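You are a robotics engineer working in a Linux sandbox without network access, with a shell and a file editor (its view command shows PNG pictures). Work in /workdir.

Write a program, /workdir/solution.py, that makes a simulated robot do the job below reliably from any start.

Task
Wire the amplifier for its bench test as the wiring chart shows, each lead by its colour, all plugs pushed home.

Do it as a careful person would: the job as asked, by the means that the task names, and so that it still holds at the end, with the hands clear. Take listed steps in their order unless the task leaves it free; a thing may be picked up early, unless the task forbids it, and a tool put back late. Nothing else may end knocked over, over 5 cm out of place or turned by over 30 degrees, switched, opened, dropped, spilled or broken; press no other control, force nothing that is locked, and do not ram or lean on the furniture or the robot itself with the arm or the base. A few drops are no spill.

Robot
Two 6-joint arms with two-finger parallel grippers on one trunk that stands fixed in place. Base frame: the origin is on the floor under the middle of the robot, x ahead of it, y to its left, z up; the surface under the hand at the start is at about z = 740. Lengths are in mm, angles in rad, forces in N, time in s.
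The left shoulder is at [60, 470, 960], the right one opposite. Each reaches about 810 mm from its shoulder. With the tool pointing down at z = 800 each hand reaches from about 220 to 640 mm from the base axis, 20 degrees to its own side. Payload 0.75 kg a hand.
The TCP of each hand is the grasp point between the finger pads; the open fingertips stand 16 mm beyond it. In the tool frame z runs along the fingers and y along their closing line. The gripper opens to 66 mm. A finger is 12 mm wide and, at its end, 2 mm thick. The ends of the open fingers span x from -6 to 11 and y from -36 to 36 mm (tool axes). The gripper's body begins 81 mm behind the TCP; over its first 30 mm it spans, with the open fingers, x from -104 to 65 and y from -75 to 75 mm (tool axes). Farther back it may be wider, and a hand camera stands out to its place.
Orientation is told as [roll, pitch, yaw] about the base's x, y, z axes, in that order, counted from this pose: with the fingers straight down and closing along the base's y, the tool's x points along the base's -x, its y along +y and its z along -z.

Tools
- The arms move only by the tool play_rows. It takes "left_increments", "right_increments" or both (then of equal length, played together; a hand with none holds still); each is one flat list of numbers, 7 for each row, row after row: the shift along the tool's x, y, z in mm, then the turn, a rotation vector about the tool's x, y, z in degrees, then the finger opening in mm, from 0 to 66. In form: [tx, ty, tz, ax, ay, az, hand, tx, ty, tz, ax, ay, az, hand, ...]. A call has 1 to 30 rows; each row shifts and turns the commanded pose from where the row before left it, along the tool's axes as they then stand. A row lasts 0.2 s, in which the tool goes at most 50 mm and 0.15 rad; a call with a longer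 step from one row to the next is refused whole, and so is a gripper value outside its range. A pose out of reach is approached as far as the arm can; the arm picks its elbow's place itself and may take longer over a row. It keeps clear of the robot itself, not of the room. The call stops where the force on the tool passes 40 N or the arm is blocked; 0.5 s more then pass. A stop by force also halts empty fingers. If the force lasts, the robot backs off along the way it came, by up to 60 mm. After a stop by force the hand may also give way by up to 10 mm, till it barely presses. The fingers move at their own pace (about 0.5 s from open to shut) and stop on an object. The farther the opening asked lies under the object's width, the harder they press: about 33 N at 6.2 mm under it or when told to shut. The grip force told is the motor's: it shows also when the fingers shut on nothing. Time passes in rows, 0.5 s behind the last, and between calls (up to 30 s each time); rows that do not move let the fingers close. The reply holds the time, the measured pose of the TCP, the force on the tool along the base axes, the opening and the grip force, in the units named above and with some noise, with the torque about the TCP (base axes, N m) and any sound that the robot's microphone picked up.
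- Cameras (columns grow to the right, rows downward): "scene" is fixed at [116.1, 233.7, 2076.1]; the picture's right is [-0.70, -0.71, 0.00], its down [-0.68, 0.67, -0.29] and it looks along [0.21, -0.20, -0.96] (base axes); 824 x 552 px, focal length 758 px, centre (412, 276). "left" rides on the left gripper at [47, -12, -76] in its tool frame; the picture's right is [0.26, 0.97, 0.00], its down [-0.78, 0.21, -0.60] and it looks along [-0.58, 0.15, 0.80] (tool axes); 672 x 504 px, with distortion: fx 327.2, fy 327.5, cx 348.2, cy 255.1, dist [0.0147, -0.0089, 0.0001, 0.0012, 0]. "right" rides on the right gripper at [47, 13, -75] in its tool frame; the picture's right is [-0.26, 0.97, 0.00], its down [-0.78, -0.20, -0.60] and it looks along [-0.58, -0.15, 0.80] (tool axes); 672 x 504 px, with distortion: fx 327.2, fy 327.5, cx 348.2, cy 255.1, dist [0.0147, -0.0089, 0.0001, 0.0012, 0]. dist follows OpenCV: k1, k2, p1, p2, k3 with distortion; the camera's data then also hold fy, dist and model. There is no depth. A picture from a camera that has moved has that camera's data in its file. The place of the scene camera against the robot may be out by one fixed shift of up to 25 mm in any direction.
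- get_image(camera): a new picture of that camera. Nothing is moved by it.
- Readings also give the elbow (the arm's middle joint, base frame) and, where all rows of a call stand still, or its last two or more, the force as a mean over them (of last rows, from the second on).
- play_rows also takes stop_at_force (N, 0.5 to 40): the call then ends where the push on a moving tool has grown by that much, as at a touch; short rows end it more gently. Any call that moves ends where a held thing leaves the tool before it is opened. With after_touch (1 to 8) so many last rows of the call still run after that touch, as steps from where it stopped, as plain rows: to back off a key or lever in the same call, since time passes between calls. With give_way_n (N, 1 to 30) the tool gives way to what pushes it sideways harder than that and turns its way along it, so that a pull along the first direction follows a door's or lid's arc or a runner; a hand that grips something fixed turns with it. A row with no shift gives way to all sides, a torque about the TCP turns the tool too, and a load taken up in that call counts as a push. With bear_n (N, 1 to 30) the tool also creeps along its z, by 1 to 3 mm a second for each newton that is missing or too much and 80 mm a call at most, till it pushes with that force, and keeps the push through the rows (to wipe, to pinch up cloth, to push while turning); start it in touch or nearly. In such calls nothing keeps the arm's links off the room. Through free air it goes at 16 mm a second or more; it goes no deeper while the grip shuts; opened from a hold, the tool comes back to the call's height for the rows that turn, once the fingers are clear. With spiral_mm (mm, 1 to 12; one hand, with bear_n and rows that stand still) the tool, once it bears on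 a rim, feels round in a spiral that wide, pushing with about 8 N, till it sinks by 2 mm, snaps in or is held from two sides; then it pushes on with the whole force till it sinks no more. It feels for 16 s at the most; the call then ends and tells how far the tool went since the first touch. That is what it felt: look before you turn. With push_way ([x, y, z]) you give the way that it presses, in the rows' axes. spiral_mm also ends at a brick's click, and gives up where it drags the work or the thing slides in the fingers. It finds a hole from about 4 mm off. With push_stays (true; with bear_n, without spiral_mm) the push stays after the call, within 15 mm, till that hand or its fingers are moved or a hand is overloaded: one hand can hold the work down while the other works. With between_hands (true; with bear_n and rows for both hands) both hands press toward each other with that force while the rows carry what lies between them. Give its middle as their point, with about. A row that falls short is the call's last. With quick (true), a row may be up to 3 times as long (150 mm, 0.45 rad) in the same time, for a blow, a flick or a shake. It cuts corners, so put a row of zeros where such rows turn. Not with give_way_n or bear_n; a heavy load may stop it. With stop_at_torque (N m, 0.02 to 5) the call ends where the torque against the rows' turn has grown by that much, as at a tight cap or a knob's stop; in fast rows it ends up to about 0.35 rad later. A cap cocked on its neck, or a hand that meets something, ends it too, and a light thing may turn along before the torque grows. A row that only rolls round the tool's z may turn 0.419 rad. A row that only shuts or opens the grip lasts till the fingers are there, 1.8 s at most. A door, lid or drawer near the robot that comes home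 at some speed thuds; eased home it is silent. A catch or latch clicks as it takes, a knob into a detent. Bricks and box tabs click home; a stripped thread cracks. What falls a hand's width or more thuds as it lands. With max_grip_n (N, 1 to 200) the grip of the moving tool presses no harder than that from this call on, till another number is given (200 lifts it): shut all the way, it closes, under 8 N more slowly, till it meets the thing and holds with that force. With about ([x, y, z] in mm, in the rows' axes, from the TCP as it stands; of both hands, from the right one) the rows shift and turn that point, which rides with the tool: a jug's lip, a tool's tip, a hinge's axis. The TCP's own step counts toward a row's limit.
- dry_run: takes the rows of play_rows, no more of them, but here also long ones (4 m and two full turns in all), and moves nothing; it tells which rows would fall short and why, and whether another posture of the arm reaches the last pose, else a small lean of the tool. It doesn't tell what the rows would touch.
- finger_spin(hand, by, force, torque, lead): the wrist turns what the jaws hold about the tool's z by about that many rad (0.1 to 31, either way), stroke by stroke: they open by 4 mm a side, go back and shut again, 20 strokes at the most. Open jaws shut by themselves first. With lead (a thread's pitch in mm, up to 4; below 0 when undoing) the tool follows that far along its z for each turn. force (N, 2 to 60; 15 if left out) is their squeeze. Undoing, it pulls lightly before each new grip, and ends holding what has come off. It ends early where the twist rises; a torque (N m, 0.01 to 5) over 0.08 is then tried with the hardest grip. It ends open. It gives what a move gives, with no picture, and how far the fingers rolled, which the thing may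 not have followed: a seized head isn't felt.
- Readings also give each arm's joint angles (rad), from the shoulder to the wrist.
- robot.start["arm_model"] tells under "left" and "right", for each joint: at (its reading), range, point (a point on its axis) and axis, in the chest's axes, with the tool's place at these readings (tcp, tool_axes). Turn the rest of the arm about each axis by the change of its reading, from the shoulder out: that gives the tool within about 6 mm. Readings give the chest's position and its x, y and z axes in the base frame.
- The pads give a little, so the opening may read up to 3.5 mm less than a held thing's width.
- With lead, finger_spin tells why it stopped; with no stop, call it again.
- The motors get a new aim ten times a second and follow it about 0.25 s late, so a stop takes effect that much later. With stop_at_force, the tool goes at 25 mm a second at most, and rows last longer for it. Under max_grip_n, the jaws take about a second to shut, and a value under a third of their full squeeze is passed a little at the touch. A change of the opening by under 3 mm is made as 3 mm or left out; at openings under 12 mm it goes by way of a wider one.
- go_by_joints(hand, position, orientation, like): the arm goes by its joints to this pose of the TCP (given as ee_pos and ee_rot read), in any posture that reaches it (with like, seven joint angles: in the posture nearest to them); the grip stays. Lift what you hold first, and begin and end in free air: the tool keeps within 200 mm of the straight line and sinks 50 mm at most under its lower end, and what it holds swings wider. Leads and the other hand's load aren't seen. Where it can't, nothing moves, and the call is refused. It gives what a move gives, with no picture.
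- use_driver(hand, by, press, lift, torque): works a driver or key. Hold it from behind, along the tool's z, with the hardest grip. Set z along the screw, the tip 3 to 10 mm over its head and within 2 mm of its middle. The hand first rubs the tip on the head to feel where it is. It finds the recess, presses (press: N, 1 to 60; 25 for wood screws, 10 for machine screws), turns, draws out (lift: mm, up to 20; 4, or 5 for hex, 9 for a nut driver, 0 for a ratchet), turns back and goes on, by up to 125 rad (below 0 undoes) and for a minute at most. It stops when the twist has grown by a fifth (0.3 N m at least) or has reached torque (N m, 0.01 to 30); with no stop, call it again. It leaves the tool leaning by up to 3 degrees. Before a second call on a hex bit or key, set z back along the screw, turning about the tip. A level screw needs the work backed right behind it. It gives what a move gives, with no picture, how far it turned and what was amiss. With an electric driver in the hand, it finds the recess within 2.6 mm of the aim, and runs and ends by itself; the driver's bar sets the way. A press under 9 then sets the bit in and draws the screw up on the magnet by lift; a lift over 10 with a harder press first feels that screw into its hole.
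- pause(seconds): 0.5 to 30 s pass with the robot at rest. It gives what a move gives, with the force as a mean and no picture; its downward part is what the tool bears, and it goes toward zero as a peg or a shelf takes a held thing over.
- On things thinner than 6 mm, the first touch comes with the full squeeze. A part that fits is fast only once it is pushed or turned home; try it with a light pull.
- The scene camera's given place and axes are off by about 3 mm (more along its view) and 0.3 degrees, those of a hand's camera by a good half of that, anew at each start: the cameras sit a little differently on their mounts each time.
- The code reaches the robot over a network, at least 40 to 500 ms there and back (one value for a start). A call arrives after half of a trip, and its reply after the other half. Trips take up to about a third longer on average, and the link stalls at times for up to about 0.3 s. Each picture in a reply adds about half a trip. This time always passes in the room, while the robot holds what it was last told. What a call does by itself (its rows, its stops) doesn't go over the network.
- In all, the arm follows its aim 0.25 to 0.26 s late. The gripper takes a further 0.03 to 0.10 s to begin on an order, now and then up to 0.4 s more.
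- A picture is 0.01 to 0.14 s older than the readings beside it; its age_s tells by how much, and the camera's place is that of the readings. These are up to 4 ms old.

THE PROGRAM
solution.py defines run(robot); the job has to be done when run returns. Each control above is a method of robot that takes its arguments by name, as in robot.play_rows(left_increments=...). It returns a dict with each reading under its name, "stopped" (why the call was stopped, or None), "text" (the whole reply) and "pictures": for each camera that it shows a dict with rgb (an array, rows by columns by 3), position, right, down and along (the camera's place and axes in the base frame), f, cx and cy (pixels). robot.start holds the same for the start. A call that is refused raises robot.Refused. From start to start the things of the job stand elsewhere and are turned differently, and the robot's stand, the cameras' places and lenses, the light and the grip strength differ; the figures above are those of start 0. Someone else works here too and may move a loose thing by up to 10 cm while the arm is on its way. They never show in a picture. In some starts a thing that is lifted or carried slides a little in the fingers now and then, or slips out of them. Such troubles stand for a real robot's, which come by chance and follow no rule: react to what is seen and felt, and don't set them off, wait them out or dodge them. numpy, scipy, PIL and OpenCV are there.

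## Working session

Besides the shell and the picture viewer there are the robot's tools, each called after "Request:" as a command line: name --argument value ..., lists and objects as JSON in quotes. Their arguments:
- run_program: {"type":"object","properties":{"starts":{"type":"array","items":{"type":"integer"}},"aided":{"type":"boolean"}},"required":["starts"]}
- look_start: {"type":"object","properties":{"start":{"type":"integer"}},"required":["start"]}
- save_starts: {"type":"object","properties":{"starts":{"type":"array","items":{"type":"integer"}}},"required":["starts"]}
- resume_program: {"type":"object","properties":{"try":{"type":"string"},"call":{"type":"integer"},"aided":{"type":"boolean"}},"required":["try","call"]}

Start 0 reads:
clock: 0.0
left_ee_pos: [330.4, 126.6, 1000.5]
left_ee_rot: [0.01, 0.007, 0.0]
left_contact_force: [0.2, 0.3, -0.1]
left_ft_torque: [0.03, 0.0, 0.02]
left_finger_gap: 66.0
left_grip_force: 0.0
left_joint angles: [0.904, 0.284, 0.0, 1.389, 0.0, 1.482, 0.902]
left_elbow: [147.0, 359.1, 1231.1]
right_ee_pos: [318.2, -156.8, 1093.2]
right_ee_rot: [-0.006, 0.005, 0.0]
right_contact_force: [0.5, -1.0, -0.8]
right_ft_torque: [-0.02, 0.02, 0.05]
right_finger_gap: 66.0
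right_grip_force: 0.0
right_joint angles: [0.881, 0.176, 0.0, 1.232, 0.002, 1.74, 0.88]
right_elbow: [131.1, -383.9, 1245.0]
chest position: [0.0, 0.1, 960.1]
chest axes: [[1.0, 0.0, 0.0], [0.0, 1.0, 0.0], [0.0, 0.0, 1.0]]
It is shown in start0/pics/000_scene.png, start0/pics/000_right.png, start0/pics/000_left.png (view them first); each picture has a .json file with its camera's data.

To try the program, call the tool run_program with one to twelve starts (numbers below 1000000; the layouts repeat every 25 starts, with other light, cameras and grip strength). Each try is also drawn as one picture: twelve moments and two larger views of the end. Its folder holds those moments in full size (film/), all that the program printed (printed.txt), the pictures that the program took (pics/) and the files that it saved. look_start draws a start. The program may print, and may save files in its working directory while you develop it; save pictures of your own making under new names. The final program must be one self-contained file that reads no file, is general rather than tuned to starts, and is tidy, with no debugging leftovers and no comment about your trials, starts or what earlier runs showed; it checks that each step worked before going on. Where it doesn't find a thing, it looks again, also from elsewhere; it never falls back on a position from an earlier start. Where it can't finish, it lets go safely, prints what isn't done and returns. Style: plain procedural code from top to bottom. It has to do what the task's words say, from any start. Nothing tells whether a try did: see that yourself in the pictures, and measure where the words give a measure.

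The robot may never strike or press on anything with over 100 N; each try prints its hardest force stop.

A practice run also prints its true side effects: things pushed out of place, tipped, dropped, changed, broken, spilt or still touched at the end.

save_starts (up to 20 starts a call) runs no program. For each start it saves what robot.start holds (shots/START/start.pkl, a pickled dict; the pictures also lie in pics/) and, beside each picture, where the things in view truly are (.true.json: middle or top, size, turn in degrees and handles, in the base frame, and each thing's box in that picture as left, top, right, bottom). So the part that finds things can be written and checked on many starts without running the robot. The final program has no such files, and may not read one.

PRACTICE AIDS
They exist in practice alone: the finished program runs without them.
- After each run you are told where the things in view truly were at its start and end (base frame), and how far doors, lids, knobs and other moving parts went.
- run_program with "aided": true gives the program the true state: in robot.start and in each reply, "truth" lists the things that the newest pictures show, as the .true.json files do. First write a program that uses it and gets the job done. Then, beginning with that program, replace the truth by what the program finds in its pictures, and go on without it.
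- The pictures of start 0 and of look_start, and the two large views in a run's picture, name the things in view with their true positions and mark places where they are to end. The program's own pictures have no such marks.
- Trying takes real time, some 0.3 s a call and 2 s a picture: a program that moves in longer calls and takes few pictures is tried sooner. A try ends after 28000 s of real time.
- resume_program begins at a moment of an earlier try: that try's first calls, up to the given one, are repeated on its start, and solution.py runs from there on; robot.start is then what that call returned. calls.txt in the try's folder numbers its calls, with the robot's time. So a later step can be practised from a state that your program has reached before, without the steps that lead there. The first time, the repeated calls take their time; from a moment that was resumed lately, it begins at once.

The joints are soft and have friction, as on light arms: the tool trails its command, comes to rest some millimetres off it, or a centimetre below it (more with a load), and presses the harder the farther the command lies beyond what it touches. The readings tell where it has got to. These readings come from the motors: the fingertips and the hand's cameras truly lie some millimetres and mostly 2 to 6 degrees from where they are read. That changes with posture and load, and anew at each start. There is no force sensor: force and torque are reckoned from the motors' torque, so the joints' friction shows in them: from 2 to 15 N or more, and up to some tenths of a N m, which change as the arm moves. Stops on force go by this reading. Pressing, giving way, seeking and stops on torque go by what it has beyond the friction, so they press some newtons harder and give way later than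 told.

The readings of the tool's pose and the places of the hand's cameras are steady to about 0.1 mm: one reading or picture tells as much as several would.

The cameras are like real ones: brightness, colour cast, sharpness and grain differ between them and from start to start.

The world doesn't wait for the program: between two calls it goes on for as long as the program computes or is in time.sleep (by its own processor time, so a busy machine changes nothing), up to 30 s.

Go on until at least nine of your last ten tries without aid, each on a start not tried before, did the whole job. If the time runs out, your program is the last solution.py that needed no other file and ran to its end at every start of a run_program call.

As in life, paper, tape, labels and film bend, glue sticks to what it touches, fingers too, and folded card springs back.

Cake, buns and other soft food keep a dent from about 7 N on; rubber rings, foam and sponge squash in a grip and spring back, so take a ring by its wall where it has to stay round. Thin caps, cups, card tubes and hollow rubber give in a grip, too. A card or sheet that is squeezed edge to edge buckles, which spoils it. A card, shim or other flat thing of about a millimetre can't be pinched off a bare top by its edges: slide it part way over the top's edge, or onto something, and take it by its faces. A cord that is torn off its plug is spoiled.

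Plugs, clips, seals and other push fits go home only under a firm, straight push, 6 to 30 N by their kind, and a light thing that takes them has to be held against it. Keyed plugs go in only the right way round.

```bash
cd /workdir; ls -laR . | head -50; cat start0/pics/*.json; nproc; free -g; python3 -c "import numpy, scipy, cv2, PIL; print(numpy.__version__, scipy.__version__, cv2.__version__, PIL.__version__)"
```

```text
.:
total 16
drwxr-xr-x  4 agent agent 4096 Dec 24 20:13 .
drwxr-xr-x 22 root  root  4096 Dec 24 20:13 ..
drwxr-xr-x  2 agent agent 4096 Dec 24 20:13 pics
drwxr-xr-x  3 agent agent 4096 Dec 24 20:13 start0

./pics:
total 8
drwxr-xr-x 2 agent agent 4096 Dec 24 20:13 .
drwxr-xr-x 4 agent agent 4096 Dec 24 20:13 ..

./start0:
total 12
drwxr-xr-x 3 agent agent 4096 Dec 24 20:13 .
drwxr-xr-x 4 agent agent 4096 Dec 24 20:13 ..
drwxr-xr-x 2 agent agent 4096 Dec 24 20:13 pics

./start0/pics:
total 1540
drwxr-xr-x 2 agent agent   4096 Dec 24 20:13 .
drwxr-xr-x 3 agent agent   4096 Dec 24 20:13 ..
-rw-r--r-- 1 agent agent    274 Jan  1  1970 000_left.json
-rw-r--r-- 1 agent agent 466689 Jan  1  1970 000_left.png
-rw-r--r-- 1 agent agent    277 Jan  1  1970 000_right.json
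-rw-r--r-- 1 agent agent 535706 Jan  1  1970 000_right.png
-rw-r--r-- 1 agent agent    196 Jan  1  1970 000_scene.json
-rw-r--r-- 1 agent agent 550360 Jan  1  1970 000_scene.png
{"position": [283.2, 113.7, 1076.9], "right": [-0.2569, 0.9664, 0.0108], "down": [0.7799, 0.2006, 0.5929], "along": [0.5707, 0.1607, -0.8053], "f": 327.2, "cx": 348.2, "cy": 255.1, "fy": 327.5, "dist": [0.0147, -0.0089, 0.0001, 0.0012, 0], "model": "radial", "age_s": 0.033}{"position": [270.6, -144.5, 1168.9], "right": [0.2541, 0.9672, -0.0072], "down": [0.7791, -0.2002, 0.5941], "along": [0.5732, -0.1566, -0.8044], "f": 327.2, "cx": 348.2, "cy": 255.1, "fy": 327.5, "dist": [0.0147, -0.0089, 0.0001, 0.0012, 0], "model": "radial", "age_s": 0.036}{"position": [116.1, 233.7, 2076.1], "right": [-0.7016, -0.7126, 0.0], "down": [-0.6818, 0.6712, -0.2908], "along": [0.2072, -0.204, -0.9568], "f": 758.3, "cx": 412.0, "cy": 276.0, "age_s": 0.036}2
               total        used        free      shared  buff/cache   available
Mem:               3           0           3           0           0           3
Swap:              0           0           0
2.3.5 1.16.1 4.12.0 12.3.0
```

View /workdir/start0/pics/000_scene.png

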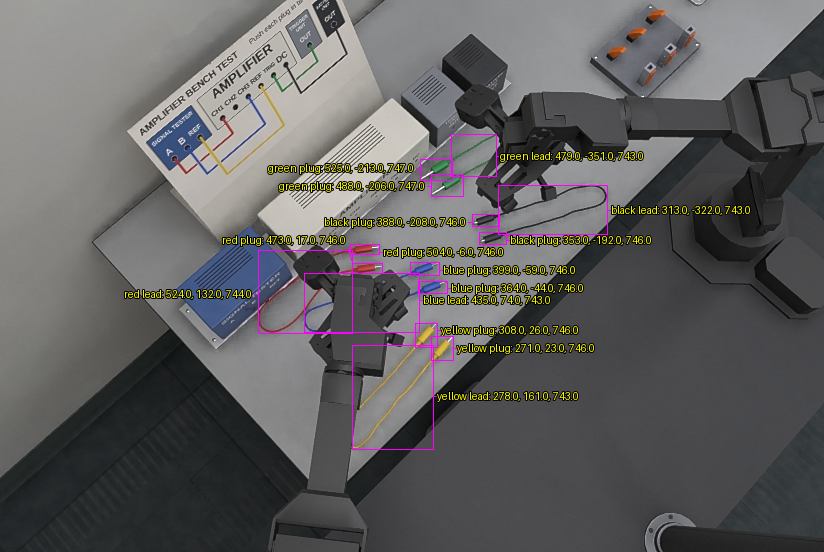

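View /workdir/start0/pics/000_left.png

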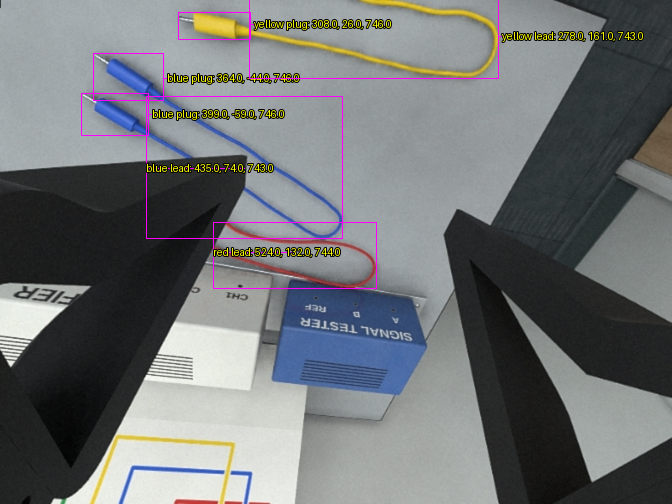

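View /workdir/start0/pics/000_right.png

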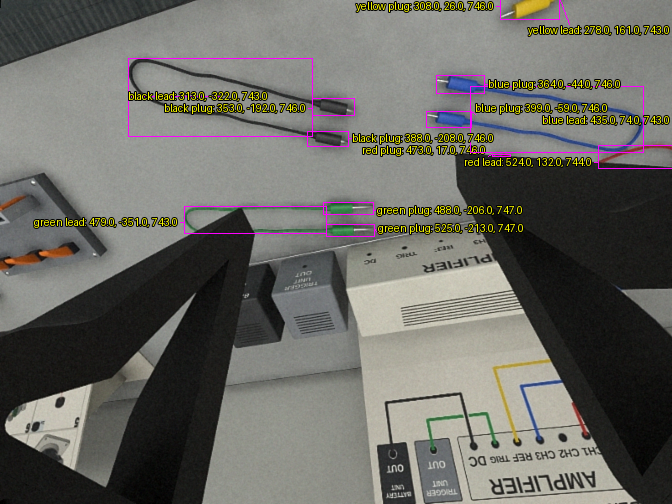

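Request:
save_starts --starts '[0,1,2,3,4,5,6,7,8,9,10,11,12,13,14,15,16,17,18,19]'

```text
shots/0: start.pkl, pics/000_scene.true.json, pics/000_right.true.json, pics/000_left.true.json
shots/1: start.pkl, pics/000_scene.true.json, pics/000_right.true.json, pics/000_left.true.json
shots/2: start.pkl, pics/000_scene.true.json, pics/000_right.true.json, pics/000_left.true.json
shots/3: start.pkl, pics/000_scene.true.json, pics/000_right.true.json, pics/000_left.true.json
shots/4: start.pkl, pics/000_scene.true.json, pics/000_right.true.json, pics/000_left.true.json
shots/5: start.pkl, pics/000_scene.true.json, pics/000_right.true.json, pics/000_left.true.json
shots/6: start.pkl, pics/000_scene.true.json, pics/000_right.true.json, pics/000_left.true.json
shots/7: start.pkl, pics/000_scene.true.json, pics/000_right.true.json, pics/000_left.true.json
shots/8: start.pkl, pics/000_scene.true.json, pics/000_right.true.json, pics/000_left.true.json
shots/9: start.pkl, pics/000_scene.true.json, pics/000_right.true.json, pics/000_left.true.json
shots/10: start.pkl, pics/000_scene.true.json, pics/000_right.true.json, pics/000_left.true.json
shots/11: start.pkl, pics/000_scene.true.json, pics/000_right.true.json, pics/000_left.true.json
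shots/12: start.pkl, pics/000_scene.true.json, pics/000_right.true.json, pics/000_left.true.json
shots/13: start.pkl, pics/000_scene.true.json, pics/000_right.true.json, pics/000_left.true.json
shots/14: start.pkl, pics/000_scene.true.json, pics/000_right.true.json, pics/000_left.true.json
shots/15: start.pkl, pics/000_scene.true.json, pics/000_right.true.json, pics/000_left.true.json
shots/16: start.pkl, pics/000_scene.true.json, pics/000_right.true.json, pics/000_left.true.json
shots/17: start.pkl, pics/000_scene.true.json, pics/000_right.true.json, pics/000_left.true.json
shots/18: start.pkl, pics/000_scene.true.json, pics/000_right.true.json, pics/000_left.true.json
shots/19: start.pkl, pics/000_scene.true.json, pics/000_right.true.json, pics/000_left.true.json
```

Request:
save_starts --starts '[20,21,22,23,24]'

```text
shots/20: start.pkl, pics/000_scene.true.json, pics/000_right.true.json, pics/000_left.true.json
shots/21: start.pkl, pics/000_scene.true.json, pics/000_right.true.json, pics/000_left.true.json
shots/22: start.pkl, pics/000_scene.true.json, pics/000_right.true.json, pics/000_left.true.json
shots/23: start.pkl, pics/000_scene.true.json, pics/000_right.true.json, pics/000_left.true.json
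shots/24: start.pkl, pics/000_scene.true.json, pics/000_right.true.json, pics/000_left.true.json
```

```bash
cd /workdir; ls -R shots/0; cat shots/0/pics/000_scene.true.json; echo; python3 -c "
import pickle
s=pickle.load(open('shots/0/start.pkl','rb'))
for k,v in s.items():
    if k=='pictures':
        for c,p in v.items():
            print(c,{a:(b if a!='rgb' else b.shape) for a,b in p.items()})
    else: print(k,repr(v))
"
```

```text
shots/0:
pics
start.pkl

shots/0/pics:
000_left.json
000_left.png
000_left.true.json
000_right.json
000_right.png
000_right.true.json
000_scene.json
000_scene.png
000_scene.true.json
{"time_s": 0.0, "things": [{"name": "red lead", "centre": [524.0, 132.0, 744.0], "corners": [[519.0, 15.0, 746.0], [545.0, 219.0, 746.0], [510.0, 223.0, 742.0], [489.0, 38.0, 746.0]], "top_z": 748.0, "box": [258, 250, 352, 333]}, {"name": "red plug", "centre": [504.0, -6.0, 746.0], "size": [13.0, 13.0, 56.0], "yaw": 135.0, "tilt": 90, "foot_top_z": [740.0, 753.0], "box": [350, 244, 379, 254]}, {"name": "red plug", "centre": [473.0, 17.0, 746.0], "size": [13.0, 13.0, 56.0], "yaw": 134.0, "tilt": 90, "foot_top_z": [740.0, 753.0], "box": [352, 263, 382, 273]}, {"name": "blue lead", "centre": [435.0, 74.0, 743.0], "corners": [[409.0, -35.0, 746.0], [488.0, 157.0, 742.0], [461.0, 170.0, 742.0], [374.0, -20.0, 746.0]], "top_z": 747.0, "box": [304, 273, 419, 332]}, {"name": "blue plug", "centre": [399.0, -59.0, 746.0], "size": [13.0, 13.0, 56.0], "yaw": 147.0, "tilt": 90, "foot_top_z": [740.0, 753.0], "box": [410, 262, 439, 275]}, {"name": "blue plug", "centre": [364.0, -44.0, 746.0], "size": [13.0, 13.0, 56.0], "yaw": -13.0, "tilt": 90, "foot_top_z": [740.0, 753.0], "box": [418, 281, 447, 293]}, {"name": "yellow lead", "centre": [278.0, 161.0, 743.0], "corners":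 [[268.0, 49.0, 746.0], [306.0, 52.0, 746.0], [282.0, 260.0, 742.0], [254.0, 256.0, 742.0]], "top_z": 747.0, "box": [352, 345, 433, 449]}, {"name": "yellow plug", "centre": [308.0, 26.0, 746.0], "size": [13.0, 13.0, 56.0], "yaw": 15.0, "tilt": 90, "foot_top_z": [740.0, 753.0], "box": [415, 323, 437, 347]}, {"name": "yellow plug", "centre": [271.0, 23.0, 746.0], "size": [13.0, 13.0, 56.0], "yaw": 15.0, "tilt": 90, "foot_top_z": [740.0, 753.0], "box": [431, 336, 453, 360]}, {"name": "green lead", "centre": [479.0, -351.0, 743.0], "corners": [[472.0, -448.0, 742.0], [519.0, -246.0, 747.0], [482.0, -239.0, 747.0], [445.0, -444.0, 742.0]], "top_z": 747.0, "box": [451, 134, 496, 176]}, {"name": "green plug", "centre": [525.0, -213.0, 747.0], "size": [15.0, 15.0, 72.0], "yaw": -4.0, "tilt": 90, "foot_top_z": [740.0, 755.0], "box": [420, 159, 452, 180]}, {"name": "green plug", "centre": [488.0, -206.0, 747.0], "size": [15.0, 15.0, 72.0], "yaw": 163.0, "tilt": 90, "foot_top_z": [740.0, 755.0], "box": [431, 174, 463, 196]}, {"name": "black lead", "centre": [313.0, -322.0, 743.0], "corners": [[282.0, -413.0, 742.0], [378.0, -229.0, 746.0], [343.0, -213.0, 746.0], [257.0, -403.0, 742.0]], "top_z": 747.0, "box": [498, 185, 607, 234]}, {"name": "black plug", "centre": [388.0, -208.0, 746.0], "size": [13.0, 13.0, 52.0], "yaw": -15.0, "tilt": 90, "foot_top_z": [740.0, 753.0], "box": [472, 214, 499, 226]}, {"name": "black plug", "centre": [353.0, -192.0, 746.0], "size": [13.0, 13.0, 52.0], "yaw": 144.0, "tilt": 90, "foot_top_z": [740.0, 753.0], "box": [479, 232, 506, 244]}]}
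stopped None
text 'clock: 0.0\nleft_ee_pos: [330.4, 126.6, 1000.5]\nleft_ee_rot: [0.01, 0.007, 0.0]\nleft_contact_force: [0.2, 0.3, -0.1]\nleft_ft_torque: [0.03, 0.0, 0.02]\nleft_finger_gap: 66.0\nleft_grip_force: 0.0\nleft_joint angles: [0.904, 0.284, 0.0, 1.389, 0.0, 1.482, 0.902]\nleft_elbow: [147.0, 359.1, 1231.1]\nright_ee_pos: [318.2, -156.8, 1093.2]\nright_ee_rot: [-0.006, 0.005, 0.0]\nright_contact_force: [0.5, -1.0, -0.8]\nright_ft_torque: [-0.02, 0.02, 0.05]\nright_finger_gap: 66.0\nright_grip_force: 0.0\nright_joint angles: [0.881, 0.176, 0.0, 1.232, 0.002, 1.74, 0.88]\nright_elbow: [131.1, -383.9, 1245.0]\nchest position: [0.0, 0.1, 960.1]\nchest axes: [[1.0, 0.0, 0.0], [0.0, 1.0, 0.0], [0.0, 0.0, 1.0]]'
clock 0.0
left_ee_pos [330.4, 126.6, 1000.5]
left_ee_rot [0.01, 0.007, 0.0]
left_contact_force [0.2, 0.3, -0.1]
left_ft_torque [0.03, 0.0, 0.02]
left_finger_gap 66.0
left_grip_force 0.0
left_joint angles [0.904, 0.284, 0.0, 1.389, 0.0, 1.482, 0.902]
left_elbow [147.0, 359.1, 1231.1]
right_ee_pos [318.2, -156.8, 1093.2]
right_ee_rot [-0.006, 0.005, 0.0]
right_contact_force [0.5, -1.0, -0.8]
right_ft_torque [-0.02, 0.02, 0.05]
right_finger_gap 66.0
right_grip_force 0.0
right_joint angles [0.881, 0.176, 0.0, 1.232, 0.002, 1.74, 0.88]
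right_elbow [131.1, -383.9, 1245.0]
chest position [0.0, 0.1, 960.1]
chest axes [[1.0, 0.0, 0.0], [0.0, 1.0, 0.0], [0.0, 0.0, 1.0]]
scene {'position': array([ 116.1,  233.7, 2076.1]), 'right': array([-0.7016, -0.7126,  0.    ]), 'down': array([-0.6818,  0.6712, -0.2908]), 'along': array([ 0.2072, -0.204 , -0.9568]), 'f': 758.3, 'cx': 412.0, 'cy': 276.0, 'age_s': 0.036, 'rgb': (552, 824, 3)}
right {'position': array([ 270.6, -144.5, 1168.9]), 'right': array([ 0.2541,  0.9672, -0.0072]), 'down': array([ 0.7791, -0.2002,  0.5941]), 'along': array([ 0.5732, -0.1566, -0.8044]), 'f': 327.2, 'cx': 348.2, 'cy': 255.1, 'fy': 327.5, 'dist': array([ 0.0147, -0.0089,  0.0001,  0.0012,  0.    ]), 'model': 'radial', 'age_s': 0.036, 'rgb': (504, 672, 3)}
left {'position': array([ 283.2,  113.7, 1076.9]), 'right': array([-0.2569,  0.9664,  0.0108]), 'down': array([0.7799, 0.2006, 0.5929]), 'along': array([ 0.5707,  0.1607, -0.8053]), 'f': 327.2, 'cx': 348.2, 'cy': 255.1, 'fy': 327.5, 'dist': array([ 0.0147, -0.0089,  0.0001,  0.0012,  0.    ]), 'model': 'radial', 'age_s': 0.033, 'rgb': (504, 672, 3)}
arm_model {'left': {'at': [0.90391, 0.28431, 0.0, 1.38911, 0.00052, 1.48109, 0.90251], 'range': [[-3.05433, 3.05433], [-1.81514, 1.22173], [0.0, 0.0], [0.03491, 3.10669], [-3.05433, 3.05433], [-1.8326, 2.19911], [-3.05433, 3.05433]], 'point': [[60.0, 470.0, -48.1], [60.0, 470.0, 0.0], [60.0, 470.0, 0.0], [147.4, 359.0, 271.3], [270.5, 202.7, 250.8], [332.0, 124.5, 240.6], [331.1, 125.5, 135.8]], 'axis': [[0.0, 0.0, -1.0], [0.7857, 0.6186, 0.0], [0.0, 0.0, 0.0], [0.7857, 0.6186, 0.0], [-0.6153, 0.7816, 0.1023], [0.7857, 0.6186, -0.0005], [0.0083, -0.0098, 0.9999]], 'slides': [False, False, False, False, False, False, False], 'tcp': [330.4, 126.5, 40.8], 'tool_axes': [[-1.0, 0.0005, 0.0075],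 [0.0005, 1.0, 0.0098], [-0.0075, 0.0098, -0.9999]]}, 'right': {'at': [0.88122, 0.17698, 0.0, 1.23238, 0.00105, 1.74027, 0.88], 'range': [[-3.05433, 3.05433], [-1.81514, 1.22173], [0.0, 0.0], [0.03491, 3.10669], [-3.05433, 3.05433], [-1.8326, 2.19911], [-3.05433, 3.05433]], 'point': [[60.0, -470.0, -48.0], [60.0, -470.0, 0.0], [60.0, -470.0, 0.0], [130.9, -384.0, 284.8], [256.5, -231.7, 317.0], [319.3, -155.6, 333.0], [318.7, -156.2, 228.3]], 'axis': [[0.0, 0.0, 1.0], [-0.7715, 0.6362, 0.0], [0.0, 0.0, 0.0], [-0.7715, 0.6362, 0.0], [0.628, 0.7615, 0.1607], [-0.7716, 0.6361, 0.0011], [-0.0059, -0.0055, -1.0]], 'slides': [False, False, False, False, False, False, False], 'tcp': [318.2, -156.7, 133.3], 'tool_axes': [[-1.0, -0.0005, 0.0051], [-0.0006, 1.0, -0.0055], [-0.0051, -0.0055, -1.0]]}}
```

```bash
cd /workdir; mkdir -p v; python3 -c "
from PIL import Image
for g in range(0,25,4):
    im=Image.new('RGB',(824*2,552*2))
    for i in range(4):
        if g+i<25: im.paste(Image.open(f'shots/{g+i}/pics/000_scene.png'),(824*(i%2),552*(i//2)))
    im.save(f'v/sc{g}.png')
"
```

```text
(no output)
```

View /workdir/v/sc0.png

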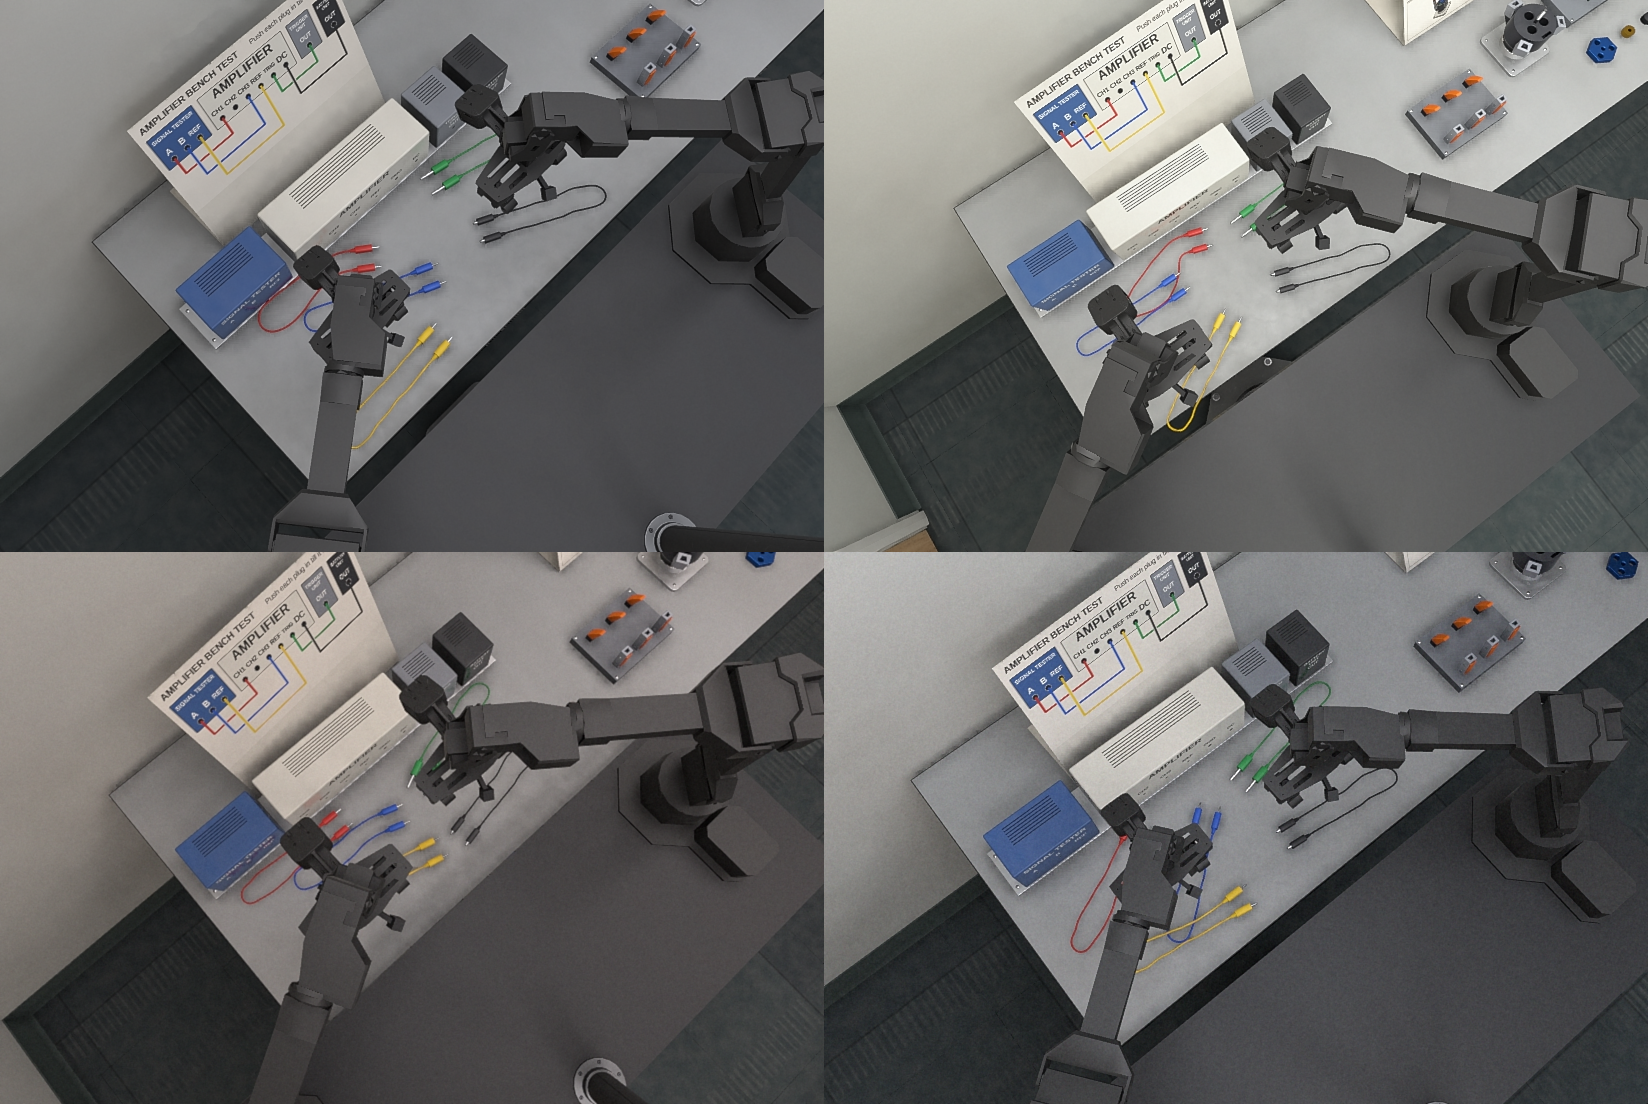

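View /workdir/v/sc4.png

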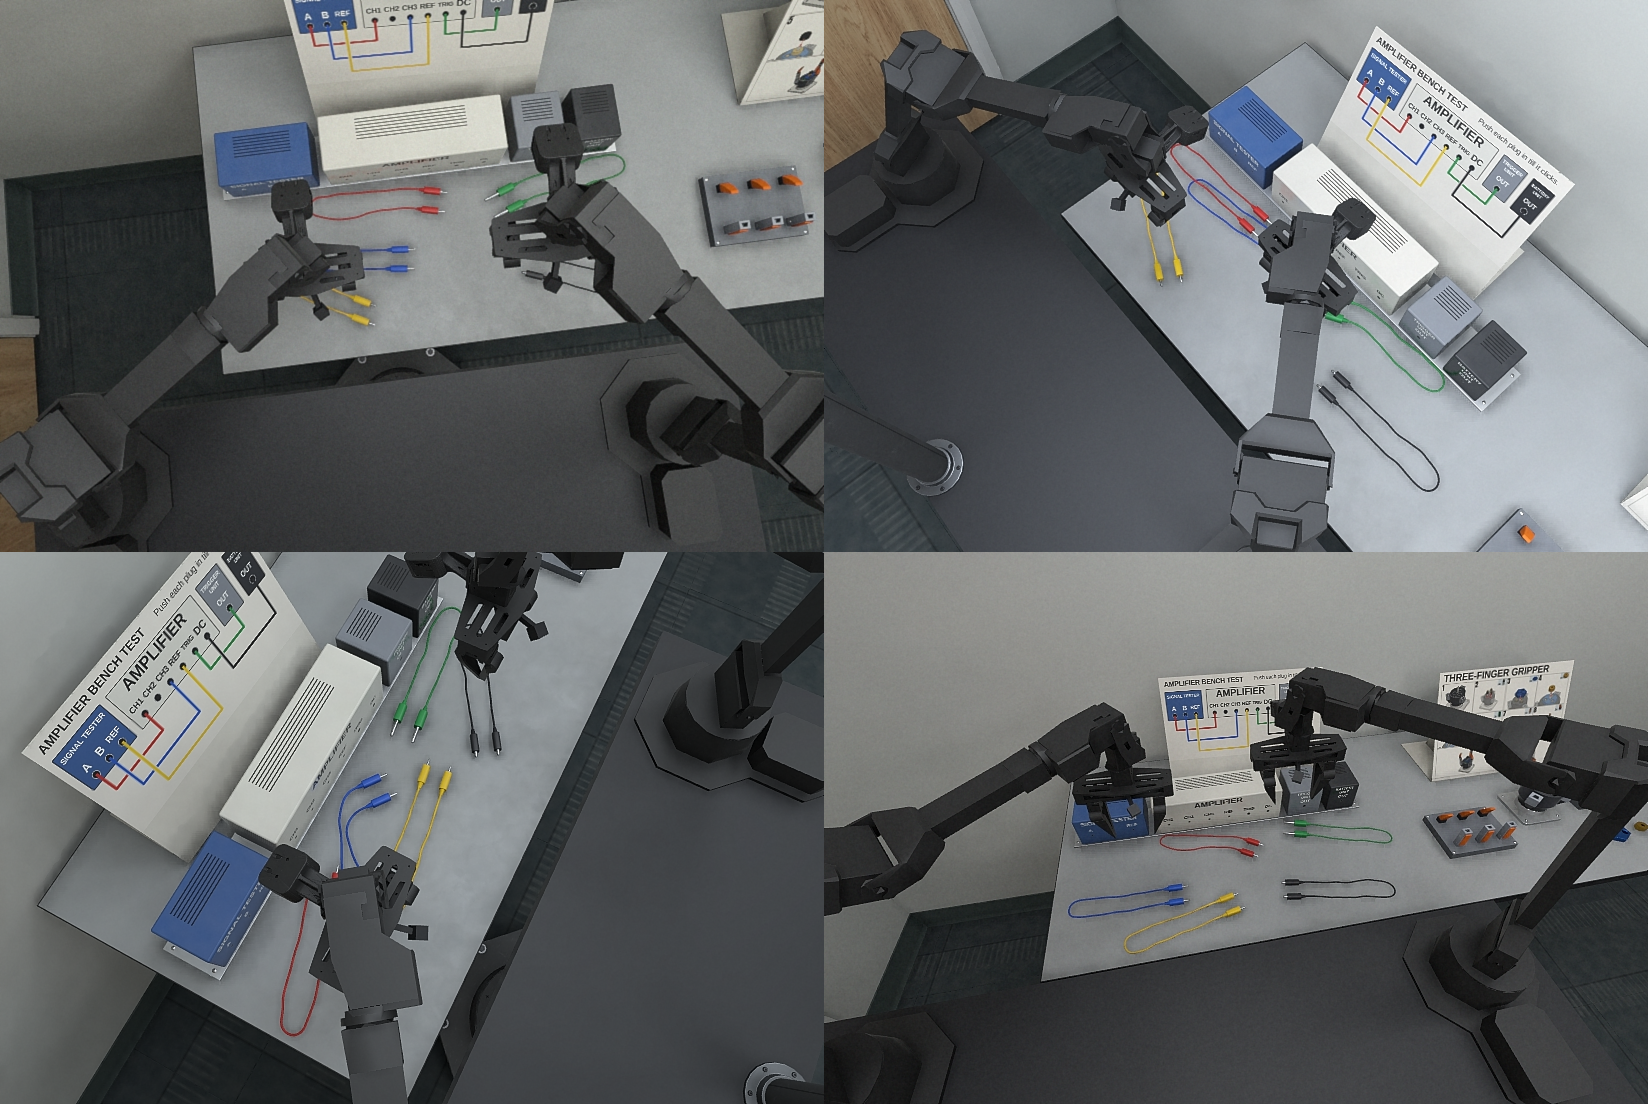

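```bash
cd /workdir; python3 -c "
from PIL import Image
for g,ids in enumerate([range(8,17),range(17,25)]):
    im=Image.new('RGB',(660*3,442*3))
    for i,s in enumerate(ids):
        im.paste(Image.open(f'shots/{s}/pics/000_scene.png').resize((660,442),Image.LANCZOS),(660*(i%3),442*(i//3)))
    im.save(f'v/scb{g}.png')
"
```

```text
(no output)
```

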